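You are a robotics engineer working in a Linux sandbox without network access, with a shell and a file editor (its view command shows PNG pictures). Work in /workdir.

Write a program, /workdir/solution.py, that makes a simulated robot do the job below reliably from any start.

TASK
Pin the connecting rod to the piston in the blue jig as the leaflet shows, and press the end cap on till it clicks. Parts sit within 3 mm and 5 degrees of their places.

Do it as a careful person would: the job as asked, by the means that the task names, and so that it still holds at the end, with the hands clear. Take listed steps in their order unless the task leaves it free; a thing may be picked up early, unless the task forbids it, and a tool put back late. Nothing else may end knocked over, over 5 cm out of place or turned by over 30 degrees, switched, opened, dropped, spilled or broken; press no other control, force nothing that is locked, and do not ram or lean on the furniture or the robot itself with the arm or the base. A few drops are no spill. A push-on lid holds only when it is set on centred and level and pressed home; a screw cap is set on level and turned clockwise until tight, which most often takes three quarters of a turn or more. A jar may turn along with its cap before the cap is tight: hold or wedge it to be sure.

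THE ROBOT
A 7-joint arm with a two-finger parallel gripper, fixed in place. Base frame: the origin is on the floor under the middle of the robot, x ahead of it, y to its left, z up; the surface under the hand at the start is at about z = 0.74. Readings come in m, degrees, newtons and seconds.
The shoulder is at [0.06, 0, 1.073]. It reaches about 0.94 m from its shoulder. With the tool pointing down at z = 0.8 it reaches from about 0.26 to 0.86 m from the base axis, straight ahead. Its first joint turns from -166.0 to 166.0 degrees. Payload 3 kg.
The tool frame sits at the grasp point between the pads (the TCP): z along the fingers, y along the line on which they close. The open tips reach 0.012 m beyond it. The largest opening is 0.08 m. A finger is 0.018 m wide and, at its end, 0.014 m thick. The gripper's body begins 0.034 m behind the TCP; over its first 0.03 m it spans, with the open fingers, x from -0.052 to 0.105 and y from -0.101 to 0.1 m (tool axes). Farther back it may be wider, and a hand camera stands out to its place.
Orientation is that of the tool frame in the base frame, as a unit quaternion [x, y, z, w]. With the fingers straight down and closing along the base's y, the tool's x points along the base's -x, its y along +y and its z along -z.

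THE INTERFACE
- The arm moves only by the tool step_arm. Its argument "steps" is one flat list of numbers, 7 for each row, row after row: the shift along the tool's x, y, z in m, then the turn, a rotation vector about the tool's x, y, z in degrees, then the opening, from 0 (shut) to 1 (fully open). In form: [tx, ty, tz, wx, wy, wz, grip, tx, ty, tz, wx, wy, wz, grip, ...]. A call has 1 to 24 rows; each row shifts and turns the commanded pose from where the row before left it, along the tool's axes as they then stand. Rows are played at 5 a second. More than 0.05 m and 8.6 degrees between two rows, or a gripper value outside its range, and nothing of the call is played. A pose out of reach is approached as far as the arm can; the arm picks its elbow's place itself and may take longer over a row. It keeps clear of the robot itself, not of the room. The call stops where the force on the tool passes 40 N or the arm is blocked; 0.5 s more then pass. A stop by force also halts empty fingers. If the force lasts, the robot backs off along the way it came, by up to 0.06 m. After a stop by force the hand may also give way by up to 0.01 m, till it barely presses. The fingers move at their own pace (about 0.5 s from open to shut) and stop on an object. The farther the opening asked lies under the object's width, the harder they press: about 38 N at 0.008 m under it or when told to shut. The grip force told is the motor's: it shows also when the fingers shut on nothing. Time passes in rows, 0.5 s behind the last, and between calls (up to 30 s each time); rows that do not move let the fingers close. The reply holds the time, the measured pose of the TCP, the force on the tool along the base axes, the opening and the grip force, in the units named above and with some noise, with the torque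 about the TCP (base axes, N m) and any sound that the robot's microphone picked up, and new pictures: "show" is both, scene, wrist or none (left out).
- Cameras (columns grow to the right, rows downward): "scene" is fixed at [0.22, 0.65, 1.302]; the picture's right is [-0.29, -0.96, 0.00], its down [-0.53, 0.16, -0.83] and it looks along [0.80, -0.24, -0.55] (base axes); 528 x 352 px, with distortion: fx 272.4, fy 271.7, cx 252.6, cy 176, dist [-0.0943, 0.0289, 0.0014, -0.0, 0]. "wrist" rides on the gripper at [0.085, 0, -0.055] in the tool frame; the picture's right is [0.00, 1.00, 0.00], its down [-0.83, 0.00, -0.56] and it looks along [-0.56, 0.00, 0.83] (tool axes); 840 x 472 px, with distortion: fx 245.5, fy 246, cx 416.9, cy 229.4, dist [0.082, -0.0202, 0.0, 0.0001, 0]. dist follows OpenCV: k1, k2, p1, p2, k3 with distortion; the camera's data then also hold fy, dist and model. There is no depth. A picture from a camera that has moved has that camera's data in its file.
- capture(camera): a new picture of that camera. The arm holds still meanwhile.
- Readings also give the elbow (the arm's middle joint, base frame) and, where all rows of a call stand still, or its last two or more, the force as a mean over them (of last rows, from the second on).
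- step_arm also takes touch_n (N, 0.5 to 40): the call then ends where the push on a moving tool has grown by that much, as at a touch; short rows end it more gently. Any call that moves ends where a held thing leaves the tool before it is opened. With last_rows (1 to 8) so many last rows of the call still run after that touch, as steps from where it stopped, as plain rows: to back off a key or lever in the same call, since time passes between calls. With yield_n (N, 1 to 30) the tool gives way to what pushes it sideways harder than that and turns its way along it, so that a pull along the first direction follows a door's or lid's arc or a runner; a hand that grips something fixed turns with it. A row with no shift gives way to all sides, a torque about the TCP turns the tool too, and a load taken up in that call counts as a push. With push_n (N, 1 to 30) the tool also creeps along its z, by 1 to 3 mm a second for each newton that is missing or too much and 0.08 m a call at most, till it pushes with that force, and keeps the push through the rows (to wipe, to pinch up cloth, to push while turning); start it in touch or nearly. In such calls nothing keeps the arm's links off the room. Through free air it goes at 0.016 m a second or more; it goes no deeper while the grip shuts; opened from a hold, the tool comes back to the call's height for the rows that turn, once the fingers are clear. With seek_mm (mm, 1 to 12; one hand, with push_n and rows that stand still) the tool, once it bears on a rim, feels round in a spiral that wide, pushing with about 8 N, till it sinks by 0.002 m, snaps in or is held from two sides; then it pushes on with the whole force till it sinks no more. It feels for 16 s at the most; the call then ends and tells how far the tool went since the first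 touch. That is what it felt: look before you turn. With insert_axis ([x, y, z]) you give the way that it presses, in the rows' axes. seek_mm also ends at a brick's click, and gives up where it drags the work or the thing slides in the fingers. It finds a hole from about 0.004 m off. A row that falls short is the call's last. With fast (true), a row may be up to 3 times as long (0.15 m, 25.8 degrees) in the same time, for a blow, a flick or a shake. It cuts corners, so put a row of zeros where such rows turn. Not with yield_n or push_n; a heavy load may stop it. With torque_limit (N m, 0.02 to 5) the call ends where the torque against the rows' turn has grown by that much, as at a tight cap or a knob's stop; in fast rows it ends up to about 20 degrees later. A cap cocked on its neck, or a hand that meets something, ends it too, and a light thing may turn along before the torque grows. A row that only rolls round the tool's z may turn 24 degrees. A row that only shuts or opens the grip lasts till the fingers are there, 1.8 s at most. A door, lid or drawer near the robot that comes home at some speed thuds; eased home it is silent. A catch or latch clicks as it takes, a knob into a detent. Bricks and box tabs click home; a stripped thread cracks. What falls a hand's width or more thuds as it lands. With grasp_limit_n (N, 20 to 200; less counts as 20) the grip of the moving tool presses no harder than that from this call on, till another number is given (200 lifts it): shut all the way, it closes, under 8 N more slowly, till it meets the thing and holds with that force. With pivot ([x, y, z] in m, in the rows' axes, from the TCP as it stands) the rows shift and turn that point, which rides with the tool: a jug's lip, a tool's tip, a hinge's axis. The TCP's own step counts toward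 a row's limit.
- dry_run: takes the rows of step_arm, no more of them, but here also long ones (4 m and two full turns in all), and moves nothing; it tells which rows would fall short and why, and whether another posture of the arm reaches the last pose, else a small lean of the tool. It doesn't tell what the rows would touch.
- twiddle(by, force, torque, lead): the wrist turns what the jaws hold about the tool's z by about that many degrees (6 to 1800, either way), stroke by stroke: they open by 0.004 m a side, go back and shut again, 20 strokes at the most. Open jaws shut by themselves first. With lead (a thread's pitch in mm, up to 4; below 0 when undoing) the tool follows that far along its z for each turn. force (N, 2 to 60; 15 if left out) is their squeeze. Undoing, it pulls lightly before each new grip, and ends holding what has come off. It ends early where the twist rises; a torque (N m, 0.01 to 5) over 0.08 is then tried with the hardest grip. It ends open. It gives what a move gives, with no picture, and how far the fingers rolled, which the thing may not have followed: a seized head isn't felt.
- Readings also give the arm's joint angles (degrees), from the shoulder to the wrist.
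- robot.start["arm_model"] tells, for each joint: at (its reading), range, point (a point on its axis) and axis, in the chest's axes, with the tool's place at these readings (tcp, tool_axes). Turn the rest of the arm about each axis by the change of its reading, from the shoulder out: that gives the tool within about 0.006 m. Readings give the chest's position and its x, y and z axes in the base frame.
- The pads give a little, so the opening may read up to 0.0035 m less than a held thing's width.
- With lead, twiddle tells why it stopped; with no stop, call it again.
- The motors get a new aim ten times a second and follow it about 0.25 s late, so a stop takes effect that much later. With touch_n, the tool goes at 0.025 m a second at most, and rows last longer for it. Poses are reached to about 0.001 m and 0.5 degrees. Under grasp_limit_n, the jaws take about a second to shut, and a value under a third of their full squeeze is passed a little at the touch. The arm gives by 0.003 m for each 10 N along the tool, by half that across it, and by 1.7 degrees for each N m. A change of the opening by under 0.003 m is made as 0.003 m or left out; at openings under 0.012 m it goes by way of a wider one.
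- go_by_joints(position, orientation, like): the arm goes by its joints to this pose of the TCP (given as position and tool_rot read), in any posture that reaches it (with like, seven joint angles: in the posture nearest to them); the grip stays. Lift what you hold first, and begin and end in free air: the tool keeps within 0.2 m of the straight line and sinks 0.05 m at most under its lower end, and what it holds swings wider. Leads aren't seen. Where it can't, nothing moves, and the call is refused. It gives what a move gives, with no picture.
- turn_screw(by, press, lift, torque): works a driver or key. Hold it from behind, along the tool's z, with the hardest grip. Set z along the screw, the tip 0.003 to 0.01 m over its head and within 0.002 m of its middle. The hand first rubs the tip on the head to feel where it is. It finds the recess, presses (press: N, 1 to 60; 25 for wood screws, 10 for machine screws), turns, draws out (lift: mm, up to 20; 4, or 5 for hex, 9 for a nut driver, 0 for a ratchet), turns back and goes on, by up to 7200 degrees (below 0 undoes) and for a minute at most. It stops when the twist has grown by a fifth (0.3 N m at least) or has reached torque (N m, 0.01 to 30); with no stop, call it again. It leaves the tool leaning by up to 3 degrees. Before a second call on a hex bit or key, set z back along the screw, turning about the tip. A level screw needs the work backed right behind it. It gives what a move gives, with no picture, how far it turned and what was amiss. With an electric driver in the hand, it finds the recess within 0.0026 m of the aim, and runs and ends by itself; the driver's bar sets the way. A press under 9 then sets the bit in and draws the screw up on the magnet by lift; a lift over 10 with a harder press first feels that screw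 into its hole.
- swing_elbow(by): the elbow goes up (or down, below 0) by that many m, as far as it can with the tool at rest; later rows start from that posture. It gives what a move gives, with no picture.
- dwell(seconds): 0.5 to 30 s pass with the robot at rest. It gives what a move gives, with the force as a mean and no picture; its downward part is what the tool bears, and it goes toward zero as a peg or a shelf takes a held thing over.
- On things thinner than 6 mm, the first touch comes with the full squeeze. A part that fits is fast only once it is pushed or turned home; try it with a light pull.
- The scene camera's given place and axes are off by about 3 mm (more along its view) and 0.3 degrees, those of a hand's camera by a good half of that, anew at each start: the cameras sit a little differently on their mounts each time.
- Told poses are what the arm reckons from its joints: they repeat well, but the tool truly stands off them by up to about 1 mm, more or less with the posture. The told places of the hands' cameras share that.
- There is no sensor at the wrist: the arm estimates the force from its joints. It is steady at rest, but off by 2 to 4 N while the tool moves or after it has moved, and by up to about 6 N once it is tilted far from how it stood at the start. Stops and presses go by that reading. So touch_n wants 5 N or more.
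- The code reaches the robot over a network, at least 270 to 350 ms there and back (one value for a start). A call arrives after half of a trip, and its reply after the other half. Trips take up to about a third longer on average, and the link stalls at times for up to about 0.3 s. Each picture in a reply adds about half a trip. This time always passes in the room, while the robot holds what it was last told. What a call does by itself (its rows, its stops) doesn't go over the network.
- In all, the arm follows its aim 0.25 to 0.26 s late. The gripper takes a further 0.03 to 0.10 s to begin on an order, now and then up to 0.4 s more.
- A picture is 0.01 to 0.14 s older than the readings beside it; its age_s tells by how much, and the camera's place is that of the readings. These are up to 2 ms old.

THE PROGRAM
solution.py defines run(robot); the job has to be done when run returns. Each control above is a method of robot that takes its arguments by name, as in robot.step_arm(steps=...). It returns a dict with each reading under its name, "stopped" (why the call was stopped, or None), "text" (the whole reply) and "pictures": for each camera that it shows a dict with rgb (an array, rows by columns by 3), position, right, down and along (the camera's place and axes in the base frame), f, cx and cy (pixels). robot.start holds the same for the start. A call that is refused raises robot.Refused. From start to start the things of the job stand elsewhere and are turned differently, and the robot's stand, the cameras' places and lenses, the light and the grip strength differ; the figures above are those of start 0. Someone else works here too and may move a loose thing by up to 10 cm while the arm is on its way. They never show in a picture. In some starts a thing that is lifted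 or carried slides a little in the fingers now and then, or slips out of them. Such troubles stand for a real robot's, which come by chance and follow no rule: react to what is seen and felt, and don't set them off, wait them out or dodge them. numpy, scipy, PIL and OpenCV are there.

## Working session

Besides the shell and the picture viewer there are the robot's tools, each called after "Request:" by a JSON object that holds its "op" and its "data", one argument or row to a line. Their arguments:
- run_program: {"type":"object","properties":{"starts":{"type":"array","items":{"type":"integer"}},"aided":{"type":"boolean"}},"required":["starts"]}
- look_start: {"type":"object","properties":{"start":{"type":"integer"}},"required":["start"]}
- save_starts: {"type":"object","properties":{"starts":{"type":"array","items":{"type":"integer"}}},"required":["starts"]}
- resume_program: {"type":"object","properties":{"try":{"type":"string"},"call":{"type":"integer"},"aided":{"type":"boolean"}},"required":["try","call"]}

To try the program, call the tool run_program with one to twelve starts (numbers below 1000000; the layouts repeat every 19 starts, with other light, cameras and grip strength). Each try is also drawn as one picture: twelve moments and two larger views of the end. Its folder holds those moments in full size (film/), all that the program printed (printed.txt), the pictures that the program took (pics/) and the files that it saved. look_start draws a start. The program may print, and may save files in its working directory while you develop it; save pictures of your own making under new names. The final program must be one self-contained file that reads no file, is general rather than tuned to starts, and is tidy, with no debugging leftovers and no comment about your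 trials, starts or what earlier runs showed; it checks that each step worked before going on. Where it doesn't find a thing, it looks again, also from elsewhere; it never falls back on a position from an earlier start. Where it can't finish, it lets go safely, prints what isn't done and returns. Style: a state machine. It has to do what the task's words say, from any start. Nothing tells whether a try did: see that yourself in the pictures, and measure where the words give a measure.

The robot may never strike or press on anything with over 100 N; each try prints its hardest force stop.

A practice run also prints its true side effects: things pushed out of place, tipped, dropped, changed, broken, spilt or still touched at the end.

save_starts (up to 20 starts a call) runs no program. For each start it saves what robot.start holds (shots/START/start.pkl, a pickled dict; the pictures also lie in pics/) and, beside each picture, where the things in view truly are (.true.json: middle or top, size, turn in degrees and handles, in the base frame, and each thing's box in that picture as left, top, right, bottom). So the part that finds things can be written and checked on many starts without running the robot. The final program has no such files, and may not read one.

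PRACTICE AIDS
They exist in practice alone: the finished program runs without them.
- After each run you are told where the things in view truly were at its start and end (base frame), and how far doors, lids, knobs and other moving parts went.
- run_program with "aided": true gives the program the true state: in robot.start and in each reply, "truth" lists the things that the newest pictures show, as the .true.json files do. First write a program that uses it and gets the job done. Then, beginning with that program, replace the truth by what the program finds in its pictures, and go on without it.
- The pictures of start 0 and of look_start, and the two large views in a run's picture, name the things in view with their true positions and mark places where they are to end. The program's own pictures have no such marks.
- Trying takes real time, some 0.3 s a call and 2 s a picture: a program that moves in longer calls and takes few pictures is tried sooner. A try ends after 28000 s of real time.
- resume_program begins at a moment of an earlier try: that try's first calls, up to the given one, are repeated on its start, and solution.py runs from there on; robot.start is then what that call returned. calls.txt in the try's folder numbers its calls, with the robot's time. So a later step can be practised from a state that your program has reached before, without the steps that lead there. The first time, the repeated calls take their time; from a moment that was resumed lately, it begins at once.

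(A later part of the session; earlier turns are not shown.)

```bash
cd /workdir && cat src/40_motion.py
```

```text
# ---------------------------------------------------------------- moving

FULL_OPENING = 0.08
DOWN = np.diag([-1.0, 1.0, -1.0, 1.0])
UPPER_ARM, FOREARM, FOREARM_KINK, WRIST_OFFSET, HAND_LENGTH = 0.327, 0.393, 0.212, 0.088, 0.207


class Trouble(Exception):
    """A step did not go as planned."""


def tool_pose(position, yaw, lean=0.0):
    """Fingers down, the camera looking toward yaw; a lean swings the fingers that way."""
    return pose(position) @ turn(Z, yaw) @ turn(Y, -lean) @ DOWN


def camera_pose(eye, yaw, lean=0.0):
    return tool_pose(eye, yaw, lean) @ pose(-CAMERA_IN_TOOL[:3, 3])


def tool_yaw(tool):
    return heading(-(swing(tool[:3, 2], -Z) @ tool)[:3, 0])


def tool_lean(tool):
    return angle_between(tool[:3, 2], -Z)


class Arm:
    """The robot, driven by poses. It keeps track of the commanded pose, from which rows count.

    Position readings are shifted so that they agree with the place given for the hand camera.
    """

    def __init__(self, robot):
        self.robot, self.reading = robot, robot.start
        self.offset = View(robot.start['pictures']['wrist']).tool[:3, 3] - robot.start['position']
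        self.aim, self.opening = self.tool, min(self.width, FULL_OPENING)
        self.shoulder = np.add(robot.start['chest position'], robot.start['arm_model']['point'][1])
        self.mount = np.eye(4)
        self.sounds = []

    @property
    def tool(self):
        return pose(self.reading['position'] + self.offset, Rotation.from_quat(self.reading['tool_rot']).as_matrix())

    @property
    def width(self):
        return self.reading['grip_width']

    def bearing(self, point):
        return heading(point - self.shoulder)

    def wrist_turn(self, tool):
        """Degrees by which the last joint stands off the middle of its range, roughly."""
        return wrap(tool_yaw(tool) - self.bearing(tool[:3, 3]) - 45)

    def posture(self, tool):
        """With the elbow up: the share of the full reach, how far the hand bends inward, and the last joint's turn."""
        down, outward = tool[:3, 2], unit((tool[:3, 3] - self.shoulder) * (1, 1, 0))
        offset = unit(outward - down * (outward @ down))
        for _ in range(2):
            wrist = tool[:3, 3] - HAND_LENGTH * down - WRIST_OFFSET * offset - self.shoulder
            span, outward = np.linalg.norm(wrist), unit(wrist * (1, 1, 0))
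            corner = np.arccos(min(1.0, (FOREARM ** 2 + span ** 2 - UPPER_ARM ** 2) / (2 * FOREARM * span)))
            slope = np.arcsin(wrist[2] / span) - corner - FOREARM_KINK
            bend = slope - np.arctan2(down[2], down @ outward)
            slope += max(0.0, 0.3 - bend)
            forearm = np.cos(slope) * outward + np.sin(slope) * Z
            offset = unit(forearm - down * (forearm @ down))
        last = np.degrees(np.arctan2(-offset @ tool[:3, 1], -offset @ tool[:3, 0])) - 45
        return span / (UPPER_ARM + FOREARM), np.degrees(bend), wrap(last, self.wrist_turn(tool))

    def can_reach(self, tool, slack=0.0):
        stretch, bend, last = self.posture(tool)
        return (0.36 - 0.04 * slack < stretch < 0.972 + 0.015 * slack and bend > -18 - 10 * slack
                and max(abs(last), abs(self.wrist_turn(tool))) < 162 + 15 * slack)

    def strain(self, tool):
        """A cost for poses near the ends of the arm's range."""
        stretch, bend, last = self.posture(tool)
        return 600 * max(0.0, stretch - 0.93) + max(0.0, 5 - bend) + max(0.0, abs(last) - 140)

    def rehearse(self, stations):
        """Asks the robot whether it could pass through the stations."""
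        poses = [self.aim]
        for station in stations:
            poses += self.between(poses[-1], station, 0.5, 75)
        try:
            return 'would fall short' not in self.robot.dry_run(steps=self.rows(poses[1:]))
        except self.robot.Refused:
            return True

    def between(self, start, end, step=0.04, step_degrees=7.5):
        """Poses along a straight line, turning the way that the last joint has room for."""
        leans = [rotation_vector(swing(-Z, tool[:3, 2])) for tool in (start, end)]
        yaws = [self.wrist_turn(tool) + self.bearing(tool[:3, 3]) + 45 for tool in (start, end)]
        if gap(start, end) < 0.1 and abs(wrap(yaws[1] - yaws[0])) < 12:
            yaws[1] = wrap(yaws[1], yaws[0])
        degrees = abs(yaws[1] - yaws[0]) + np.degrees(np.linalg.norm(leans[1] - leans[0]))
        count = int(np.ceil(max(gap(start, end) / step, degrees / step_degrees, 0.5)))
        return [twist(np.r_[start[:3, 3] + t * (end - start)[:3, 3], leans[0] + t * (leans[1] - leans[0])])
                @ turn(Z, yaws[0] + t * (yaws[1] - yaws[0])) @ DOWN for t in np.arange(1, count + 1) / count]

    def path(self, stations, step=0.04):
        """Poses through the stations, with a pause at each so that no corner is cut."""
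        poses = [self.aim]
        for station in stations:
            poses += self.between(poses[-1], station, step) + [station]
        return poses[1:]

    def rows(self, poses):
        changes = [inverse(a) @ b for a, b in zip([self.aim] + poses, poses)]
        return [float(number) for change in changes
                for number in (*change[:3, 3], *np.degrees(rotation_vector(change)), self.opening / FULL_OPENING)]

    def play(self, poses, **options):
        """Runs through the poses; tells whether the robot got to the end without a stop."""
        for first in range(0, len(poses), 24):
            chunk, start = poses[first:first + 24], self.aim
            self.reading = self.robot.step_arm(steps=self.rows(chunk), **options)
            self.sounds.append(str(self.reading.get('heard')))
            self.aim = chunk[-1]
            if self.reading['stopped']:
                line = unit((chunk[-1] - start)[:3, 3])
                self.aim = moved(self.aim, line * (line @ (self.tool - self.aim)[:3, 3]))
                if 'touch_n' not in options or gap(self.aim, self.tool) > 3 * MM:
                    self.aim = self.tool
                return False
            if gap(self.aim, self.tool) > 0.02 or turn_gap(self.aim, self.tool) > 5:
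                self.aim = self.tool
                return False
        return True

    def follow(self, stations, step=0.04):
        if not self.play(self.path(stations, step)):
            raise Trouble(f"a move was cut short ({self.reading['stopped'] or 'out of reach'})")

    def feel(self, shift, touch_n=7.0, step=3 * MM):
        """Moves along a line till it touches something; tells whether it did."""
        return not self.play(self.between(self.aim, moved(self.aim, shift), step), touch_n=touch_n)

    def seek_hole(self, push_n, radius_mm):
        """Feels round for a hole under the held thing and pushes it in."""
        self.reading = self.robot.step_arm(steps=self.rows([self.aim] * 3), push_n=push_n, seek_mm=radius_mm,
                                           insert_axis=[float(part) for part in -self.aim[2, :3]])
        self.aim = self.tool

    def grip(self, opening):
        self.opening = float(np.clip(opening, 0, FULL_OPENING))
        self.play([self.aim] * 3)

    def look(self):
        view = View(self.robot.capture(camera='wrist')['pictures']['wrist'], self.width)
        view.camera = view.told @ self.mount
        return view


class Bench:
    """Where everything is known to stand, and what a move would touch."""

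    def __init__(self, height):
        self.height = height
        self.places = {}
        self.facing = None

    def others(self, *skip):
        return [(SHAPES[name], place) for name, place in self.places.items() if name not in skip]

    def below(self, point):
        return np.r_[point[:2], self.height]

    def support(self, point, radius, skip):
        """The point under a ball that is lowered onto the things over a point, or onto the bench."""
        column = self.below(point) + np.arange(0, 0.08, MM)[:, None] * Z
        apart = np.min([shape.distance(apply(inverse(place), column + radius * Z))
                        for shape, place in self.others(skip, 'leaflet')], axis=0)
        return column[np.flatnonzero(apart < radius).max(initial=0)]

    def headroom(self, shape, frame):
        return apply(frame, shape.vertices)[:, 2].min() - self.height

    def room(self, shape, frame, skip=(), berth=7 * MM):
        """The least gap between a shape and the bench or the things on it; the leaflet gets a wider berth."""
        least = min(0.03, self.headroom(shape, frame))
        for name, place in self.places.items():
            if name not in skip and least > -5 * MM:
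                relative, other = inverse(place) @ frame, SHAPES[name]
                apart = min(other.nearest(apply(relative, shape.probes)),
                            shape.nearest(apply(inverse(relative), other.probes)))
                least = min(least, apart - (berth if name == 'leaflet' and apart < 0.03 else 0))
        return least

    def hand_room(self, tool, opening, skip=()):
        return self.room(gripper_shape(round(opening / MM)), tool, skip)


class Hand:
    """Moves of the gripper, and of what it holds, that keep clear of the things on the bench."""

    def __init__(self, arm, bench):
        self.arm, self.bench = arm, bench
        self.load, self.hold = None, None

    def room(self, tool):
        least = self.bench.hand_room(tool, self.arm.width)
        return min(least, self.bench.room(SHAPES[self.load], tool @ self.hold)) if self.load else least

    def routes(self, goal):
        def lifted(tool, height):
            return moved(tool, max(0.0, self.bench.height + height - tool[2, 3]) * Z)

        start = self.arm.aim
        yield [goal]
        for height in (0.07, 0.1, 0.13, 0.17):
            yield [lifted(start, height), lifted(goal, height), goal]
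        for back, height in itertools.product((0.05, 0.15), (0.11, 0.16)):
            hub = apply(self.bench.facing, (-back, 0, height))
            yield [lifted(start, height), pose(hub, start[:3, :3]), pose(hub, goal[:3, :3]), lifted(goal, height), goal]
            yield [pose(hub, start[:3, :3]), pose(hub, goal[:3, :3]), goal]

    def route(self, goal):
        """The first route that keeps its distance, except close to its two ends."""
        ends = [(end, self.room(end) - 0.7 * MM) for end in (self.arm.aim, goal)]

        def clear(tool, margin):
            needed = min([margin] + [room + 0.15 * max(0.0, gap(tool, end) - 0.04) for end, room in ends])
            return (self.arm.can_reach(tool, 1) or gap(tool, self.arm.aim) < 0.05) and self.room(tool) >= needed

        for margin in (12 * MM, 4 * MM):
            for stations in self.routes(goal):
                if all(clear(tool, margin) for tool in self.arm.path(stations, 0.015)):
                    return stations
        return None

    def travel(self, goal):
        stations = self.route(goal)
        if stations is None:
            raise Trouble('there is no free way')
        self.arm.follow([s for s, before in zip(stations, [self.arm.aim] + stations) if not np.allclose(s, before)]
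                        or [goal], 0.025 if self.load else 0.04)

    def untwist(self):
        """Brings the elbow back over the shoulder if the arm has wound itself up."""
        if abs(self.arm.reading['joint angles'][2]) > 70:
            spot = apply(self.bench.facing, (-0.1, 0, 0.28))
            bearing = self.arm.bearing(spot)
            hub = tool_pose(spot, bearing)
            self.travel(hub)
            self.arm.reading = self.arm.robot.go_by_joints(
                position=spot.tolist(), orientation=Rotation.from_matrix(hub[:3, :3]).as_quat().tolist(),
                like=[float(bearing), 0, 0, 135, 0, 45, 0])
            self.arm.aim = self.arm.tool

    def look_from(self, tools, margin=8 * MM):
        """A picture from the first of these poses that the hand can take; None if it can take none."""
        for tool in tools:
            if self.arm.can_reach(tool) and self.room(tool) > margin and self.route(tool):
                self.travel(tool)
                return self.arm.look()
        return None

    def look_round(self, point):
        """Two close pictures of a point, from either side."""
        self.untwist()
        views = []
        for side in (-0.035, 0.035):
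            views.append(self.look_from(
                camera_pose(point + apply(turn(Z, yaw), (-back, side, height)), yaw, lean)
                for back, height, lean in ((0.045, 0.115, 0), (0.08, 0.125, 0), (0.11, 0.125, 10), (0.15, 0.13, 20))
                for yaw in self.arm.bearing(point) + np.array([0, 30, -30, 60, -60])))
        return [view for view in views if view]

    def look_along(self, point, sight):
        """A picture of a point from a place that is given from the point."""
        return self.look_from(
            (camera_pose(point + sight, heading(-sight) + yaw, angle_between(sight, Z) - CAMERA_LEAN + lean)
             for yaw in (0, 30, -30) for lean in (0, 14, -14)), 5 * MM)

    def look_into(self, mouth):
        """Close pictures into a hole whose axis is the z of a frame, one after another."""
        point = mouth[:3, 3]
        for distance, slant in itertools.product((0.062, 0.08), (25, 38, 50)):
            sights = [distance * (mouth @ turn(Z, around) @ turn(Y, slant))[:3, 2] for around in range(0, 360, 45)]
            for sight in sorted(sights, key=lambda sight: abs(wrap(heading(-sight) - self.arm.bearing(point) - 20))):
                view = self.look_along(point, sight) if angle_between(sight, Z) < 62 else None
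                if view:
                    yield view
```

```bash
cd /workdir && cat src/45_plan.py
```

```text
# ---------------------------------------------------------------- choosing grips

SEATS = {'piston': shift_mm(47.7, 0, 40.1), 'rod': shift_mm(-40, 0, 39.8)}
ROD_STROKE_MM = 39
FLAT_MM = 21.1
ENTERED_MM = {'pin': 17.0, 'cap': 2.0}

Grip = collections.namedtuple('Grip', 'tool width cost')
Move = collections.namedtuple('Move', 'grip opening goal into_jig')


def level(vector):
    return unit(vector * (1, 1, 0))


def holds(name, place):
    """Where the pads may take a part: point and closing line, width, reach of the tips below it, and a cost."""
    x, y, z = place[:3, :3].T
    fan = [turn(Z, yaw)[:3, 0] for yaw in range(0, 180, 15)]
    if name == 'piston':
        roll = np.degrees(np.arcsin(abs(y[2])))
        for reach, cost in ((9, 0), (7, 4), (5, 10)):
            if roll < 8:
                yield (5, 0, 0), y, 54, reach, cost
            elif abs(x[2]) < 0.8:
                yield (5 if roll < 35 else 21, 0, 0), level(np.cross(x, Z)), 54, reach, cost
            if abs(z[2]) < 0.15:
                yield (3, 0, 0), z, 2 * FLAT_MM, reach, cost + 10
        if abs(x[2]) < 0.3:
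            up = unit(place[2, :3] * (0, 1, 1))
            yield 5 * X + (min(27, FLAT_MM / max(abs(up[2]), 0.1)) - 2) * up, x, 52, 9, 15
    elif name == 'rod' and abs(z[2]) > 0.7:
        for yaw in (0, 15, -15, 30, -30):
            yield (0, 0, 0), level(turn(Z, yaw)[:3, :3] @ y), 39.6, 1.3, abs(yaw) / 2
        yield (42, 0, 0), level(y), 15, 4, 60
    elif name == 'rod':
        yield (30, 0, 0), level(z), 10, 8, 0
    elif name == 'pin' and abs(z[2]) > 0.9:
        for line in fan:
            yield (0, 0, 17.75 * np.sign(z[2])), line, 14, 13, 0
    elif name == 'pin':
        for along, reach in itertools.product((-14, -11, -6, 0, 6, 11, 14), (5.5, 3)):
            yield (0, 0, along), level(np.cross(z, Z)), 14, reach, abs(along) + 5 * (5.5 - reach)
        yield (0, 0, 0), level(z), 35.5, 5.5, 30
    elif abs(z[2]) > 0.95:
        for line in fan:
            yield (0, 0, 2.1), line, 19, 3.5 if z[2] > 0 else 2.2, 0
    else:
        for reach in (3.5, 5.5, 7.5):
            yield (0, 0, 2.1), level(np.cross(z, Z)), 19, reach, 0
        yield (0, 0, 0.6), level(z), np.ptp(apply(place, CAP.vertices) @ level(z)) / MM, 3.5, 60


def grips(name, place):
    """Tool poses that take a part where it is."""
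    for point_mm, line, width_mm, reach_mm, cost in holds(name, place):
        point = apply(place, np.array(point_mm) * MM)
        asides_mm = (0, -2.5, 2.5, -5, 5) if name in ('pin', 'cap') else (0,)
        for across, lean, aside in itertools.product((line, -line), range(-52, 37, 4), asides_mm):
            tool = tool_pose(point, heading(across) - 90, lean)
            tool = pose(point, (swing(tool[:3, 1], across) @ tool)[:3, :3])
            tool = tool @ shift_mm(aside, 0, -3 if name != 'pin' else 0)
            lowest = apply(tool, np.array([(-9, 0, 12), (9, 0, 12)]) * MM)[:, 2].min()
            tool = moved(tool, (point[2] - reach_mm * MM - lowest) * Z)
            on_pad = apply(inverse(tool), point) / MM
            margin_mm = min(9 - abs(on_pad[0]), 12 - on_pad[2], 3) if name in ('pin', 'cap') else 3
            if margin_mm > 1:
                yield Grip(tool, width_mm * MM, cost + abs(lean) + 3 * abs(aside) + 15 * (3 - margin_mm))


def aimed(attitude, hold, position, yaw):
    """A part's pose with this attitude, turned about the upright so that the hand that holds it has this yaw."""
    return pose(position) @ turn(Z, yaw - tool_yaw(attitude @ inverse(hold))) @ attitude


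def stood_up(place, axis, line, tilts):
    """The attitudes, with costs, after a turn about a level line that leaves an axis of a part so far off upright."""
    first = turn(line, np.degrees(np.arctan2(np.cross(axis, Z) @ line, axis[2])))
    upright = swing(first[:3, :3] @ axis, Z) @ first @ pose(rotation=place[:3, :3])
    return [(turn(line, signed) @ upright, 4 * (tilt - tilts[0])) for tilt in tilts for signed in {tilt, -tilt}]


def way_stations(name, place, line):
    """Attitudes to set a part down in when no grip serves for the jig, the most useful group first."""
    x, _, z = place[:3, :3].T
    if name == 'piston':
        groups = [[(PISTON_LYING @ turn(Y, pitch), 4 * abs(pitch)) for pitch in (0, 5, -5)],
                  stood_up(place, x, line, (0, 5)) if abs(x[2]) < 0.9 else []]
    elif name == 'rod':
        groups = [[(turn(X, roll + flip), abs(roll)) for roll in (0, 20, -20) for flip in (0, 180)], []]
    elif name == 'pin':
        groups = [stood_up(place, z, line, (0, 4, 8)) + stood_up(place, -z, line, (0, 4, 8)), []]
    else:
        groups = [stood_up(place, z, line, (0, 10, 20, 30)),
                  stood_up(place, z, line, (90, 94, 98, 102, 106)) if z[2] < -0.4 else []]
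    return groups + [[(pose(rotation=place[:3, :3]), 0)]]


class Planner:
    """Finds a grip that serves both where a part lies and where it is to go."""

    def __init__(self, arm, bench):
        self.arm, self.bench = arm, bench

    def seat(self, name):
        if name in SEATS:
            return self.bench.places['jig'] @ SEATS[name]
        return self.bench.places['piston'] @ shift_mm(z=FLAT_MM - (22.25 if name == 'pin' else 0))

    def jig_goals(self, name, place, grip):
        """Poses in the jig at which the hand is to let the part go, each with a cost."""
        hold, seat = inverse(grip.tool) @ place, self.seat(name)
        if name == 'piston':
            yield seat, 0
        elif name == 'rod':
            if abs(grip.width - 39.6 * MM) < MM:
                yield seat, 0 if hold[0, 0] > 0 else 60
        else:
            mouth = apply(self.bench.places['piston'], (0, 0, FLAT_MM * MM))
            height = (17.75 if name == 'pin' else 4.4) - ENTERED_MM[name]
            for end, (yaw, cost) in itertools.product((1, -1) if name == 'pin' else (1,), ((0, 0), (180, 25))):
                attitude = swing(end * place[:3, 2], Z) @ pose(rotation=place[:3, :3])
                yield aimed(attitude, hold, mouth + height * MM * Z, heading(seat[:3, 0]) + yaw), cost

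    def bench_goals(self, name, place, grip, group, spots):
        """Poses on the bench at which the hand can let the part go, each with a cost."""
        hold = inverse(grip.tool) @ place
        for attitude, cost in way_stations(name, place, level(grip.tool[:3, 1]))[group]:
            rest = resting(SHAPES[name], attitude)
            rest = moved(rest, -apply(rest, SHAPES[name].middle) * (1, 1, 0))
            if apply(rest @ inverse(hold), gripper_shape(round(grip.width / MM)).vertices)[:, 2].min() > 0.7 * MM:
                for spot, yaw in itertools.product(spots, (90, 45, 135, 0, -60)):
                    yield aimed(rest, hold, spot, self.arm.bearing(spot) + yaw), cost + abs(yaw - 90) / 3

    def fits(self, tool, opening, skip=(), rise_mm=45):
        """The room that the hand has at a pose and on the way down to it; below zero if it cannot go there."""
        if not (self.arm.can_reach(tool) and self.arm.can_reach(raised(tool, rise_mm))):
            return -1.0
        least = 0.03
        for height in (0, 0.3 * rise_mm, 0.65 * rise_mm, rise_mm):
            if least > 0:
                least = min(least, self.bench.hand_room(raised(tool, height), opening, skip))
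        return least

    def best_move(self, name, place, goals_of, into_jig):
        takes = []
        for grip in grips(name, place):
            if self.bench.headroom(gripper_shape(80), grip.tool) > 0 and self.arm.can_reach(grip.tool):
                for goal, cost in goals_of(grip):
                    tool = goal @ inverse(place) @ grip.tool
                    if tool_lean(tool) < 66 and abs(tool[2, 1]) < 0.35:
                        takes.append((grip.cost + cost + 1.5 * tool_lean(tool), grip, goal, tool))
        best, least, openings, refusals = None, np.inf, {}, 0
        for cost, grip, goal, tool in sorted(takes, key=lambda take: take[0]):
            if cost > least or refusals > 12:
                break
            if id(grip) not in openings:
                openings[id(grip)] = self.opening_for(grip)
            opening, pinch = openings[id(grip)]
            cost += pinch + self.arm.strain(grip.tool) + self.arm.strain(tool)
            if cost < least and self.fits(tool, grip.width + 8 * MM, (name,)) > 0.7 * MM:
                if self.arm.rehearse([raised(grip.tool, 45), grip.tool, raised(grip.tool, 80), raised(tool, 50), tool]):
                    best, least = Move(grip, opening, goal, into_jig), cost
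                else:
                    refusals += 1
        return best

    def opening_for(self, grip):
        """The opening that leaves most room on both sides of the fingers, and what its tightness costs."""
        best = 0.0, np.inf
        for play_mm, cost in ((22, 0), (14, 8), (8, 25)):
            opening = min(FULL_OPENING, grip.width + play_mm * MM)
            room_mm = self.fits(grip.tool, opening) / MM if cost < best[1] else 0
            if room_mm > 1.2:
                best = min(best, (opening, cost + 15 * max(0.0, 3 - room_mm)), key=lambda item: item[1])
        return best

    def free_spots(self, name, views):
        """Empty green places between the robot and the jig, the roomiest first."""
        found = []
        for x, y in itertools.product((-0.15, -0.19), np.arange(-0.24, 0.25, 0.04)):
            spot = self.bench.below(apply(self.bench.facing, (x, y, 0)))
            patch = grid(pose(spot), 0.06, 0.06, 0.01)
            green = max(view.colour(view.project(patch), GREEN).mean() for view in views)
            apart = min(SHAPES[other].distance(apply(inverse(place), spot[None]))[0]
                        for other, place in self.bench.places.items() if other != name)
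            if green > 0.6 and apart > 0.07 and np.linalg.norm((spot - self.arm.shoulder)[:2]) > 0.36:
                found.append((min(apart, 0.14) - 0.1 * np.linalg.norm(spot - self.bench.places[name][:3, 3]), spot))
        return [spot for _, spot in sorted(found, key=lambda item: -item[0])[:2]]

    def plan(self, name, views):
        place = self.bench.places[name]
        move = self.best_move(name, place, lambda grip: self.jig_goals(name, place, grip), True)
        spots = [] if move else self.free_spots(name, views)
        for group in range(3):
            move = move or self.best_move(
                name, place, lambda grip: self.bench_goals(name, place, grip, group, spots), False)
        if move is None:
            raise Trouble(f'there is no room to grip the {name}')
        return move
```

```bash
cd /workdir && cat src/50_job.py
```

```text
# ---------------------------------------------------------------- the job

BENCH_HEIGHT = 0.74
PARTS = ('piston', 'rod', 'pin', 'cap')
STEPS = {'piston': 'the piston laid in the jig', 'rod': 'the rod slid into the piston',
         'pin': 'the pin dropped through both', 'cap': 'the end cap pressed home'}
FIXTURES = {'nest': shift_mm(228.3), 'socket': shift_mm(-197.7, 35.2)}
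PATIENCE = 14
EMPTY = 5 * MM


class Job:
    """Each state is a method that does one step, checks it and returns the next state."""

    def __init__(self, robot):
        self.robot = robot
        self.arm = Arm(robot)
        self.bench = Bench(BENCH_HEIGHT)
        self.places = self.bench.places
        self.hand = Hand(self.arm, self.bench)
        self.planner = Planner(self.arm, self.bench)
        self.done = 0
        self.overview, self.leads = [], {}
        self.move, self.origin, self.first_hold = None, None, None
        self.visits = collections.Counter()

    @property
    def part(self):
        return PARTS[self.done]

    @property
    def mouth(self):
        return self.places['piston'] @ shift_mm(z=FLAT_MM)

    def run(self):
        state = self.find_jig
        while state:
            state = self.step(state)

    def step(self, state):
        self.visits[state, self.done] += 1
        if self.visits[state, self.done] > PATIENCE:
            return self.finish
        try:
            return state()
        except (Trouble, self.robot.Refused, ValueError) as trouble:
            print(f'{state.__name__}: {trouble}')
            return self.recover

    def rounds(self, state):
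        """How often a state has run before during the present step."""
        return max(0, self.visits[state, self.done] - 1)

    # ---- getting to know the bench

    def face(self, jig):
        outward = heading(jig[:3, 3])
        self.bench.facing = pose(jig[:3, 3]) @ turn(Z, outward + wrap(2 * (heading(jig[:3, 1]) - outward)) / 2)

    def lookout(self, eye, yaw=0.0, lean=0.0):
        return camera_pose(apply(self.bench.facing, eye), heading(self.bench.facing[:3, 0]) + yaw, lean)

    def find_jig(self):
        pictures, rounds = self.robot.start['pictures'], self.rounds(self.find_jig)
        views = [View(pictures['scene']), View(pictures['wrist'], self.robot.start['grip_width'])]
        if rounds:
            bearing = self.arm.bearing(views[1].eye) + 30 * (rounds // 2) * (-1) ** rounds
            self.bench.facing = turn(Z, wrap(bearing)) @ pose((0.6, 0, self.bench.height))
            views = list(filter(None, [self.hand.look_from(self.lookout((x, 0, 0.36)) for x in (-0.2, -0.15))]))
        for rough in jig_candidates(views, self.bench.height) if views else ():
            self.face(rough)
            view = self.hand.look_from(self.lookout((x, 0, 0.24)) for x in (-0.12, -0.18, -0.06))
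            jig, quality = fit_jig([view], rough) if view else (None, 0)
            if quality > 0.4:
                self.places['jig'] = jig
                self.face(jig)
                return self.survey
        return self.find_jig

    def survey(self):
        self.hand.untwist()
        wide, low = [(0, 0), (0.1, 0.04), (-0.08, 0.06)][self.rounds(self.survey) % 3]
        near = [[self.lookout((-0.2, side * (0.2 + wide), 0.28 - low), 0, lean) for lean in (-15, -8, 0)]
                for side in (-1, 0, 1)]
        far = [[self.lookout((x, side * (0.22 + wide), 0.26 - low)) for x in np.arange(0.02, -0.2, -0.03)]
               for side in (1, 0, -1)]
        self.overview = list(filter(None, map(self.hand.look_from, near + far)))
        if 'leaflet' not in self.places and self.overview:
            leaflet, merit = find_leaflet(self.overview, self.bench.facing)
            if merit > 0.5:
                self.places['leaflet'] = leaflet
        close = [[self.lookout(np.subtract(eye, (back, 0, 0)), yaw, lean * (1 - back / 0.1))
                  for back in (0, 0.02, 0.04, 0.06, 0.08)]
                 for eye, yaw, lean in (((0, 0.09, 0.17), -85, 0), ((-0.14, 0, 0.15), 0, 22),
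                                        ((-0.03, 0, 0.19), 0, -25), ((0, -0.09, 0.17), 90, 0))]
        self.overview += filter(None, map(self.hand.look_from, close))
        if len(self.overview) < 4:
            raise Trouble('the bench cannot be looked over')
        return self.find_parts if 'nest' in self.places else self.calibrate_camera

    def calibrate_camera(self):
        jig, mount, quality = calibrate(self.overview, self.places['jig'])
        if quality < 0.4:
            raise Trouble('the views of the jig do not agree')
        self.places['jig'], self.bench.height, self.arm.mount = jig, jig[2, 3], mount
        for name, offset in FIXTURES.items():
            self.places[name] = fit(self.overview, SHAPES[name], jig @ offset, RESTING, (8, 5, 3, 2))[0]
        return self.find_parts

    def find_parts(self):
        loose = {name: self.places.pop(name, None) for name in ('piston', 'rod', 'cap', 'pin')
                 if name in PARTS[self.done:]}
        for name, before in loose.items():
            hints = [] if before is None else [self.bench.below(before[:3, 3])]
            self.leads[name] = leads(self.overview, name, self.bench, hints)
            self.follow_lead(name)
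        return self.locate

    def follow_lead(self, name):
        self.places.pop(name, None)
        if self.leads[name]:
            self.places[name] = self.leads[name].pop(0)

    # ---- taking a part

    def middle(self, name):
        return apply(self.places[name], SHAPES[name].middle)

    def locate(self):
        name = self.part
        if name not in self.places:
            return self.survey
        expected, others = self.places[name], self.bench.others(name)
        views = self.hand.look_round(self.middle(name))
        found = [polish(views, name, [expected], others),
                 recognise(views, name, self.bench.below(expected[:3, 3]), 0.012, others)] if views else [(None, 0)]
        merit, place = max(((merit_of(views, name, self.bench, *item), item[0]) for item in found),
                           key=lambda item: item[0])
        if merit < 0.4:
            nearby = leads(views, name, self.bench, []) if views else []
            self.leads[name] += [lead for lead in nearby[:1] if gap(lead, expected) > 0.01]
            self.follow_lead(name)
            return self.locate
        if name == 'piston' and place[:3, 2] @ expected[:3, 2] < 0:
            place = place @ turn(X, 180)
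        self.places[name], self.leads[name] = place, []
        return self.find_circlip if name == 'piston' else self.choose_grip

    def wrong_side_up(self):
        """Whether the circlip is on the piston's z side, as far as a look into the bore can tell."""
        place, evidence = self.places['piston'], 0.0
        sides = [(sign, place @ turn(X, 90 - 90 * sign)) for sign in (1, -1) if sign * place[2, 2] > -0.2]
        looks = ((sign, side, view) for sign, side in sides for view in self.hand.look_into(side @ shift_mm(z=FLAT_MM)))
        for sign, side, view in itertools.islice(looks, 4):
            evidence += sign * circlip_sign(view, fit([view], PISTON, side, freedom(1, 1))[0])
            if abs(evidence) > 0.4:
                break
        return evidence > 0

    def find_circlip(self):
        if self.wrong_side_up():
            self.places['piston'] = self.places['piston'] @ turn(X, 180)
        return self.choose_grip

    def choose_grip(self):
        self.move = self.planner.plan(self.part, self.overview)
        return self.pick

    def pick(self):
        name, grip, expected = self.part, self.move.grip, self.places[self.part]
        shape, others = SHAPES[name], self.bench.others(name)
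        self.hand.travel(raised(grip.tool, 45))
        self.arm.grip(self.move.opening)
        above = self.arm.look()
        place, quality = fit([above], shape, expected, freedom((1.5, 1.5, 0.3), 1), others=others)
        if quality < 0.35 or gap(place, expected) > 2.5 * MM:
            return self.locate
        self.arm.follow([raised(moved(grip.tool, (place - expected)[:3, 3]), 45)])
        if self.arm.feel(-45 * MM * Z, 8, 5 * MM):
            raise Trouble(f'the fingers met something on the way to the {name}')
        beside = self.arm.look()
        self.origin = fit([above, beside], shape, place, freedom(1, 1), others=others)[0]
        self.arm.grip(0)
        if abs(self.arm.width - grip.width + 1.5 * MM) > 3.5 * MM:
            raise Trouble(f'the fingers did not close on the {name}')
        hold = inverse(beside.tool) @ self.origin
        hold[1, 3] += (apply(inverse(grip.tool) @ expected, shape.middle) - apply(hold, shape.middle))[1]
        self.hand.load, self.hand.hold, self.first_hold = name, hold, hold
        del self.places[name]
        return self.lift

    def lift(self):
        name = self.part
        off_seat = (inverse(self.places['jig'] @ SEATS['rod']) @ self.origin)[:3, 3] / MM
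        if name == 'rod' and abs(off_seat[1]) < 10 and -ROD_STROKE_MM < off_seat[0] < 10:
            out = -(ROD_STROKE_MM + off_seat[0]) * MM * self.places['jig'][:3, 0]
            self.origin = moved(self.origin, out)
            self.arm.follow([moved(self.arm.aim, out)], 4 * MM)
        self.arm.follow([raised(self.arm.aim, 35)], 0.01)
        self.measure_load()
        if not self.move.into_jig:
            return self.set_aside
        return {'piston': self.lay_piston, 'rod': self.lay_rod, 'pin': self.insert_pin, 'cap': self.set_cap}[name]

    # ---- handling what the hand holds

    @property
    def load(self):
        return self.arm.tool @ self.hand.hold

    def holding_at(self, place):
        return place @ inverse(self.hand.hold)

    def check_grip(self):
        if self.arm.width < EMPTY:
            raise Trouble(f'the {self.hand.load} has slipped out')

    def measure_load(self):
        self.check_grip()
        view = self.arm.look()
        self.hand.hold, _ = measure_held(view, self.hand.load, [self.first_hold, self.hand.hold])
        return view

    def bring(self, base, goal, height_mm, within_mm):
        """Brings the load over a goal that lies on another thing, measuring both in the same picture.

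        Each correction comes down from above, since joint friction would swallow a small side step.
        """
        relative, name = inverse(self.places[base]) @ goal, self.hand.load
        self.hand.travel(self.holding_at(raised(goal, height_mm + 12)))
        for attempt in range(8):
            view = self.measure_load()
            load = view.tool @ self.hand.hold
            goal = fit([view], SHAPES[base], self.places[base], freedom((1, 1, 0.3), 0.2), (3, 2, 1.5),
                       self.bench.others(base) + [(SHAPES[name], load)])[0] @ relative
            if self.planner.fits(self.holding_at(goal), self.arm.width, rise_mm=height_mm) < -1 * MM:
                raise Trouble(f'the {name} sits too badly in the fingers')
            wanted, slack = raised(goal, height_mm), 1 + 0.25 * max(0, attempt - 2)
            if (np.linalg.norm((wanted - load)[:2, 3]) < slack * within_mm * MM and gap(wanted, load) < 2 * MM
                    and turn_gap(wanted, load) < slack * 0.7):
                return goal
            miss = inverse(view.tool) @ self.holding_at(wanted)
            aim = self.arm.aim @ twist((1 if attempt < 2 else 0.7) * np.r_[miss[:3, 3], rotation_vector(miss)])
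            if not self.arm.play(self.arm.path([raised(aim, 6), aim], 4 * MM), touch_n=12):
                raise Trouble(f'the {name} met something')
        raise Trouble(f'the {name} cannot be lined up')

    def feed(self, goal, direction, beyond_mm, touch_n):
        """Moves the load along a line to its goal, past passing friction; returns the mm that it fell short."""
        def left_mm():
            return direction @ (goal - self.load)[:3, 3] / MM

        for _ in range(4):
            before = left_mm()
            touched = self.arm.feel((before + beyond_mm) * MM * direction, touch_n, 2 * MM)
            self.check_grip()
            if not touched or left_mm() < 1.2 or left_mm() > before - 1:
                break
        return left_mm()

    def let_go(self):
        self.places[self.hand.load], self.hand.load = self.load, None
        self.arm.grip(self.arm.width + 9 * MM)
        self.arm.follow([raised(self.arm.aim, 45)], 0.01)
        self.arm.grip(FULL_OPENING)

    def set_aside(self):
        self.hand.travel(self.holding_at(raised(self.move.goal, 20)))
        self.measure_load()
        self.arm.follow([self.holding_at(raised(self.move.goal, 8))], 0.01)
        self.feed(self.move.goal, -Z, 4, 6)
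        self.let_go()
        return self.check_last

    # ---- the steps of the leaflet

    def lay_piston(self):
        seat = self.bring('jig', self.move.goal, 20, 0.5)
        self.feed(seat, -Z, 2, 7)
        self.let_go()
        return self.check_piston

    def lay_rod(self):
        start = self.bring('jig', self.move.goal @ shift_mm(-ROD_STROKE_MM), 7, 0.5)
        if self.feed(start, -Z, 2, 6) > 2.5:
            raise Trouble('the rod does not come down between the rails')
        return self.slide_rod

    def slide_rod(self):
        self.feed(self.move.goal, self.move.goal[:3, 0], 2, 10)
        self.let_go()
        return self.check_rod

    def insert_pin(self):
        goal = self.bring('piston', self.move.goal, ENTERED_MM['pin'] + 2.5, 0.4)
        short = self.feed(goal, -Z, 3, 9)
        if short > ENTERED_MM['pin'] - 3:
            self.arm.seek_hole(8, 4)
            short = (self.load - goal)[2, 3] / MM
        if short > 1.5:
            raise Trouble('the pin does not go in')
        self.let_go()
        return self.check_pin

    def set_cap(self):
        goal = self.bring('piston', self.move.goal, ENTERED_MM['cap'] + 2.5, 0.5)
        self.arm.sounds.clear()
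        self.feed(goal, -Z, 0.7, 6)
        self.let_go()
        return self.check_cap

    def press(self, top_mm, end_mm, force_n):
        """Presses down over the bore with the shut fingertips; heights count from the piston's flat."""
        start = apply(self.mouth, (0, 0, (top_mm + 12 + 8) * MM))
        tools = [tool_pose(start, heading(self.mouth[:3, 0]) + yaw) for yaw in (0, 180, 90, -90)]
        self.arm.grip(0)
        self.hand.travel(min(tools, key=lambda tool: not self.arm.can_reach(tool)))
        self.arm.feel((end_mm - top_mm - 8) * MM * Z, force_n, 1 * MM)
        self.arm.follow([raised(self.arm.aim, 40)], 0.01)
        self.arm.grip(FULL_OPENING)

    def push_pin(self):
        self.press((inverse(self.mouth) @ self.places['pin'])[2, 3] / MM + 17.75, -1, 12)
        return self.check_pin

    def press_cap(self):
        self.press(10, -8, min(36, 25 + 6 * self.rounds(self.press_cap)))
        return self.check_cap

    # ---- checking the steps; a failed check falls back on the one before

    def view_work(self):
        """Close pictures of the bore, with the piston measured anew, and how well it agrees with them."""
        seat = self.planner.seat('piston')
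        views = self.hand.look_round(apply(seat, (0, 0, 0.012)))
        if not views:
            raise Trouble('the jig cannot be looked at')
        piston, quality = fit(views, PISTON, seat, freedom(2, 3), others=self.bench.others('piston', 'pin', 'cap'))
        if quality > 0.35:
            self.places['piston'] = piston
        return views, quality

    def check_last(self):
        return (self.locate, self.check_piston, self.check_rod, self.check_pin)[self.done]

    def check_piston(self):
        _, quality = self.view_work()
        off = inverse(self.planner.seat('piston')) @ self.places['piston']
        seated = quality > 0.35 and gap(off, UPRIGHT) < 1.8 * MM and turn_gap(off, UPRIGHT) < 2.5
        self.done = int(seated and (self.done > 0 or not self.wrong_side_up()))
        return self.locate

    def check_rod(self):
        views, _ = self.view_work()
        rod, quality = fit(views, ROD, self.planner.seat('rod'), freedom((3, 3, 1), (1, 1, 3)),
                           others=self.bench.others('rod'))
        eye = apply(inverse(self.places['piston']) @ rod, (88 * MM, 0, 0))
        if quality < 0.4 or np.linalg.norm(eye[:2]) > 1.6 * MM:
            self.done = 1
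            return self.check_piston
        self.places['rod'], self.done = rod, 2
        return self.locate

    def check_pin(self):
        views, _ = self.view_work()
        height_mm, merit = pin_end(views, self.places['piston'])
        if merit < 0.85:
            self.done = 2
            return self.check_rod
        self.places['pin'] = self.places['piston'] @ shift_mm(z=height_mm - 17.75)
        if height_mm > FLAT_MM + 1:
            return self.push_pin
        self.done = 3
        return self.locate

    def check_cap(self):
        views, _ = self.view_work()
        cap, quality = best_fit(views, CAP, [raised(self.mouth, mm) for mm in (0, 2, 4)], usual=freedom(2, 5))
        off = (inverse(self.mouth) @ cap)[:3, 3] / MM
        if quality * colour_merit(views, 'cap', cap) < 0.4 or np.linalg.norm(off[:2]) > 2.5:
            return self.check_pin
        self.places['cap'] = cap
        clicked = any(word in sound for sound in self.arm.sounds for word in ('snap', 'click'))
        if off[2] > (1.5 if clicked else 0.8) or not (clicked or self.visits[self.press_cap, self.done] > 2):
            return self.press_cap
        self.done = 4
        return self.finish

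    # ---- when something has gone wrong, and at the end

    def recover(self):
        """Backs off. A part still in the hand goes back where it came from; a lost one is sought under the hand."""
        if self.hand.load and self.arm.width < EMPTY:
            rest = resting(SHAPES[self.hand.load], pose(rotation=self.load[:3, :3]))
            self.places[self.hand.load], self.hand.load = moved(rest, self.bench.below(self.load[:3, 3])), None
        if not self.hand.load:
            self.arm.grip(max(self.arm.width + 9 * MM, self.arm.opening))
        self.arm.follow([raised(self.arm.aim, 35)], 0.01)
        if self.hand.load:
            self.move = self.move._replace(goal=self.origin)
            return self.set_aside
        self.arm.grip(FULL_OPENING)
        return self.check_last if 'nest' in self.places else self.find_jig

    def finish(self):
        """Lets go of anything still held, takes the hand clear and says what is left."""
        try:
            if self.hand.load:
                self.arm.feel((self.bench.height - self.arm.tool[2, 3]) * Z, 7, 5 * MM)
                self.let_go()
            self.arm.follow([raised(self.arm.aim, 60)], 0.02)
        except (Trouble, self.robot.Refused) as trouble:
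            print(f'finish: {trouble}')
        left = ', '.join(STEPS[name] for name in PARTS[self.done:])
        print(f'Not done: {left}.' if left else 'Done: the rod is pinned to the piston and the end cap is home.')


def run(robot):
    Job(robot).run()
```

```bash
cd /workdir && for f in dev/debug.py dev/lib.py dev/fake.py dev/sub.py dev/drop.py dev/extra_d1.py dev/x.py; do echo "### $f"; cat $f; done; ls runs | tail -30; du -sh runs; df -h . | tail -1
```

```text
### dev/debug.py


# ======== development hooks (never part of the final file)
import pickle, time, traceback, re
np.set_printoptions(suppress=True, precision=2, linewidth=200)
NM = dict(piston='piston', rod='connecting rod', pin='piston pin', cap='end cap')
LOG, TRUTH, STATE, LINES = [], {}, [''], []
_print = print
def print(*a): LINES.append(' '.join(map(str, a)))
def six(f): return np.r_[f[:3, 3] / MM, np.degrees(rotation_vector(f))].round(2)
class Spy:
    def __init__(self, robot):
        self.r, self.start, self.Refused, self.n = robot, robot.start, robot.Refused, 0
    def __getattr__(self, name):
        def call(**k):
            self.n += 1; out = getattr(self.r, name)(**k)
            for t in out.get('truth') or []: TRUTH[t['name']] = t
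            if name != 'capture' and name != 'dry_run':
                extra = {a: b for a, b in out.items() if a not in ('stopped','text','time_s','position','tool_rot','ft_force','torque','grip_width','grasp_force','joint angles','elbow','chest position','chest axes','pictures','truth','mean force') and not a.startswith(('joints allow','stopped in'))}
                if out['stopped'] or extra or (len(k) > 1 and k.get('touch_n') != 12):
                    print(f"    #{self.n} t={out['time_s']}", {a: b for a, b in k.items() if a != 'steps'}, 'STOP' if out['stopped'] else '', re.sub('the force on the tool changed.*', 'touch', out['stopped'] or ''), out['position'], out['ft_force'], out['grip_width'], extra or '')
            if name == 'dry_run' and 'every row' not in out['text']: print('    dry', out['text'][:160])
            self.last = out
            return out
        return call
def _look(self):
    picture = self.robot.capture(camera='wrist')['pictures']['wrist']
    view = View(picture, self.width); view.camera = view.told @ self.mount
    LOG.append(dict(n=self.robot.n, state=STATE[0], pic={k: v for k, v in picture.items() if k != 'rgb'}, tool=self.tool, aim=self.aim, width=self.width, mount=self.mount, places=dict(JOB[0].places), load=JOB[0].hand.load, hold=JOB[0].hand.hold, truth=dict(TRUTH), joints=self.reading['joint angles']))
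    return view
Arm.look = _look
JOB = [None]
_step = Job.step
def step(self, state):
    part = (PARTS + ('',))[self.done]
    STATE[0] = state.__name__ + ':' + part
    t = time.process_time(); print(f"[{STATE[0]}] #{self.robot.n} t={self.arm.reading['time_s']}", *([self.arm.reading['joint angles']] if abs(self.arm.reading['joint angles'][2])>60 else []))
    out = _step(self, state)
    if time.process_time() - t > 6: print('    cpu', round(time.process_time() - t, 1))
    if state.__name__ == 'calibrate_camera' and 'jig' in self.places: print('    mount', six(self.arm.mount), 'jig', six(self.places['jig']), 'leaflet' in self.places)
    if state.__name__ in ('find_parts', 'locate', 'find_circlip'):
        for n in PARTS[self.done:] if state.__name__ == 'find_parts' else [part]:
            if n in self.places: print('    ', n, self.middle(n) / MM, 'tilt', round(angle_between(self.places[n][:3, 2], Z), 1), 'yaw', round(heading(self.places[n][:3, 0])), *(['err', (self.middle(n) - TRUTH[NM[n]]['centre']) / MM, TRUTH[NM[n]]['tilt']] if NM[n] in TRUTH else []))
    if state.__name__ == 'choose_grip' and out == self.pick:
        m = self.move; t = m.goal @ inverse(self.places[self.part]) @ m.grip.tool
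        print('    move', 'JIG' if m.into_jig else 'aside', 'open', round(m.opening / MM), 'w', round(m.grip.width / MM), 'pick yaw/lean', round(tool_yaw(m.grip.tool)), round(tool_lean(m.grip.tool)), 'goal', t[:3, 3] / MM, round(tool_yaw(t)), round(tool_lean(t)))
    if state.__name__ in ('check_piston', 'check_rod', 'check_pin', 'check_cap'):
        n = state.__name__[6:]
        if n in self.places: print('    off seat', six(inverse(self.planner.seat(n)) @ self.places[n]), '->', out.__name__)
    return out
Job.step = step
_mh = measure_held
def measure_held(view, name, holds):
    out = _mh(view, name, holds); hold = holds[-1]
    ch = np.r_[(out[0] - hold)[:3, 3] / MM, np.degrees(rotation_vector(out[0] @ inverse(hold)))]
    print('    held', f'#{JOB[0].robot.n}', 'q', round(out[1], 2), 'at', out[0][:3, 3] / MM, 'SLID' if np.abs(ch[:3]).max() > 1.5 or np.abs(ch[3:]).max() > 3 else 'change', ch, 'w', round(view.opening / MM, 1), *(['| vs seat', six(inverse(JOB[0].planner.seat(name)) @ view.tool @ out[0])] if gap(JOB[0].planner.seat(name), view.tool @ out[0]) < 0.06 else []))
    return out
def _tell(name, fmt=lambda o: np.round(o, 2), when=lambda: True):
    f = globals()[name]
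    def g(*a, **k):
        out = f(*a, **k)
        if when(): print('   ', name, fmt(out))
        return out
    globals()[name] = g
_tell('circlip_sign'); _tell('pin_end'); _tell('merit_of', when=lambda: STATE[0].startswith('locate'))
_feed = Job.feed
def feed(self, *a):
    out = _feed(self, *a); print('    short', round(out, 2)); return out
Job.feed = feed
_vw = Job.view_work
def view_work(self):
    out = _vw(self); print('    piston q', round(out[1], 2)); return out
Job.view_work = view_work
exec(EXTRA)
def run(robot):
    JOB[0] = Job(Spy(robot))
    try:
        JOB[0].run()
    except Exception:
        print(traceback.format_exc())
    pickle.dump(LOG, open('log.pkl', 'wb'))
    open('trace.txt', 'w').write('\n'.join(LINES) + '\n')
    _print(' '.join(l[1:l.index(':')].replace('check_', 'c_') for l in LINES if l.startswith('[') and re.match(r'\[(lay|set|ins|pus|pre|rec|sur|sli)', l)))
    import resource; _print('peak MB', resource.getrusage(resource.RUSAGE_SELF).ru_maxrss // 1024, 'cpu', round(time.process_time()))
    _print('\n'.join(l[:170] for l in LINES if not l.startswith((' ', '[')) or 'SLID' in l)[-1200:])
### dev/lib.py
import sys,glob,pickle,time; sys.path.insert(0,'dev')
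from util import sheet
for _f in sorted(glob.glob('src/[1-4]*.py')): exec(compile(open(_f).read(),_f,'exec'))
np.set_printoptions(suppress=True,precision=4,linewidth=200)
def data(run):
    log,T,jig,mount,leaf=pickle.load(open(f'runs/{run}/data.pkl','rb')); V={}
    for tag,pic,tool,w in log:
        v=View(pic,w); v.camera=v.told@mount; V.setdefault(tag,[]).append(v)
    return V,T,jig,leaf
def bgr(v,g=1.2): return np.clip(np.float32(v.rgb[:,:,::-1])*g,0,255).astype(np.uint8)
def draw(v,shape,frame,size=300,pad=12,others=()):
    m=Match(v,shape,frame,2,others); uv=v.project(apply(frame,m.points))
    if len(uv)==0: return np.zeros((9,9,3),np.uint8)
    lo=np.maximum(uv.min(0)-pad,0).astype(int); hi=np.minimum(uv.max(0)+pad,v.size).astype(int); k=size/max(hi-lo)
    im=cv2.resize(bgr(v,1.3)[lo[1]:hi[1],lo[0]:hi[0]],None,fx=k,fy=k,interpolation=cv2.INTER_CUBIC)
    for p,o,s in zip(uv,m.offsets,m.strengths):
        cv2.circle(im,tuple(((p-lo+.5)*k-.5).round().astype(int)),1,(0,255,0) if abs(o)<0.7 and s>0.5 else (0,0,255),-1)
    return im
def label(im,t): im=np.ascontiguousarray(im); cv2.putText(im,str(t),(3,14),0,0.45,(0,255,255),1); return im
def load(run):
    L=pickle.load(open(f'runs/{run}/log.pkl','rb')); F=sorted(glob.glob(f'runs/{run}/pics/*_wrist.png'),key=lambda f:int(f.split('/')[-1].split('_')[0]))
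    F=F[len(F)-len(L):]
    class E(dict):
        def v(s):
            v=View(dict(s['pic'],rgb=cv2.imread(s['file'])[:,:,::-1]),s['width']); v.camera=v.told@s['mount']; return v
    return {e['n']:E(e,file=f) for e,f in zip(L,F)}
def show(run,ns,cols=2,scale=0.85,crop=None):
    L=load(run); ims=[]
    for n in ns:
        im=bgr(L[n].v)
        if crop: im=im[crop[1]:crop[3],crop[0]:crop[2]]
        ims.append(label(cv2.resize(im,None,fx=scale,fy=scale,interpolation=cv2.INTER_CUBIC),f"{n} {L[n]['state']}"))
    sheet(ims,cols,'pics/a.png')
def six(f): return np.r_[f[:3, 3] / MM, np.degrees(rotation_vector(f))].round(2)
### dev/fake.py
class FakeArm(Arm):
    def __init__(s): s.shoulder=np.array([0.06,0,1.073])
    def rehearse(s,st): return True
def planner(e):
    b=Bench(e['places']['jig'][2,3]); b.places.update(e['places']); jig=b.places['jig']
    o=heading(jig[:3,3]); b.facing=pose(jig[:3,3])@turn(Z,o+wrap(2*(heading(jig[:3,1])-o))/2)
    return Planner(FakeArm(),b)
def tell(pl,name,m,t0):
    place=pl.bench.places[name]; t=m.goal@inverse(place)@m.grip.tool; hold=inverse(m.grip.tool)@place
    sl=lambda t: round(tool_lean(t)*np.sign(t[2,0]))
    print(name,'tilt',round(angle_between(place[:3,2],Z)),'->','JIG' if m.into_jig else 'aside',round(angle_between(m.goal[:3,2],Z)),'leans',sl(m.grip.tool),sl(t),'yaws',round(tool_yaw(m.grip.tool)),round(tool_yaw(t)),'hold',(apply(hold,(0,0,0.0021 if name=='cap' else 0))/MM).round(1),'open',round(m.opening/MM),'t',round(time.time()-t0,1))
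### dev/sub.py
def sub(f,a,b):
    f={'g':'src/10_geometry.py','m':'src/20_models.py','v':'src/30_vision.py','f':'src/35_find.py','o':'src/40_motion.py','p':'src/45_plan.py','j':'src/50_job.py'}.get(f,f)
    s=open(f).read(); assert s.count(a)==1,(f,s.count(a),a); open(f,'w').write(s.replace(a,b))
### dev/drop.py
RNG = np.random.default_rng(int(time.time() * 1000) % 100000)
_follow = Arm.follow
def follow(self, stations, step=0.04):
    job = JOB[0]; name = job.hand.load
    if name in DROP and step == 0.025 and job.move.into_jig and STATE[0].startswith(('lay', 'ins', 'set_cap')):
        DROP.remove(name); poses = self.path(stations, step)
        k = int(RNG.uniform(*SPAN_OF_DROP) * len(poses)); first = max(0, k - 15)
        if first: self.play(poses[:first])
        chunk = poses[first:k + 2]; rows = self.rows(chunk)
        for i in range(k - first, len(chunk)): rows[7 * i + 6] = min(1.0, (self.width + 0.012) / 0.08)
        self.reading = self.robot.step_arm(steps=rows); self.aim = chunk[-1]; self.grip(0)
        print('DROPPED', name, k, 'of', len(poses), 'at', (inverse(job.places['jig']) @ poses[k])[:3, 3] / MM)
        raise Trouble('dropped on purpose')
    _follow(self, stations, step)
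Arm.follow = follow
### dev/extra_d1.py
DROP = ['pin', 'cap']; SPAN_OF_DROP = (0.1, 0.9)
RNG = np.random.default_rng(int(time.time() * 1000) % 100000)
_follow = Arm.follow
def follow(self, stations, step=0.04):
    job = JOB[0]; name = job.hand.load
    if name in DROP and step == 0.025 and job.move.into_jig and STATE[0].startswith(('lay', 'ins', 'set_cap')):
        DROP.remove(name); poses = self.path(stations, step)
        k = int(RNG.uniform(*SPAN_OF_DROP) * len(poses)); first = max(0, k - 15)
        if first: self.play(poses[:first])
        chunk = poses[first:k + 2]; rows = self.rows(chunk)
        for i in range(k - first, len(chunk)): rows[7 * i + 6] = min(1.0, (self.width + 0.012) / 0.08)
        self.reading = self.robot.step_arm(steps=rows); self.aim = chunk[-1]; self.grip(0)
        print('DROPPED', name, k, 'of', len(poses), 'at', (inverse(job.places['jig']) @ poses[k])[:3, 3] / MM)
        raise Trouble('dropped on purpose')
    _follow(self, stations, step)
Arm.follow = follow
### dev/x.py
exec(open('dev/lib.py').read())
exec(open('dev/fake.py').read())
ims=[]
for run in ('017_start3','017_start1','017_start5','017_start9','015_start8','015_start10'):
    L=load(run)
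    ns=[n for n in L if L[n]['state'].startswith('check_rod')]
    for a,b in list(zip(ns[::2],ns[1::2]))[:4]:
        vs=[L[a].v,L[b].v]; t=L[b]['truth']['connecting rod']; pl=planner(L[b]); B=pl.bench; seat=pl.seat('rod')
        R=[sight(vs,'rod',seat@shift_mm(-x),freedom((3,3,1),(1,1,3)),B) for x in range(0,40,3)]
        r=max(R,key=lambda r:r.score)
        print(run,a,'true x',round(apply(inverse(seat),t['centre'])[0]/MM-39.7,1),'at seat',np.round(R[0][1:],2),'best',np.round(r[1:],2),six(inverse(seat)@r.place),np.round(colour_shares(vs,'rod',r.place),2))
        if len(ims)<8: ims+=[draw(v,ROD,r.place,400,others=B.others('rod')) for v in vs]
sheet(ims,3,'pics/a.png')
011_start4
012_start4
013_start15
013_start7
013_start9
014_start0
014_start10
014_start12
014_start19
014_start29
014_start7
015_start0
015_start1
015_start10
015_start11
015_start2
015_start3
015_start4
015_start5
015_start6
015_start7
015_start8
015_start9
016_start8
017_start1
017_start2
017_start3
017_start4
017_start5
017_start9
1.5G	runs
/dev/vda        252G  2.9G   79G   4% /
```

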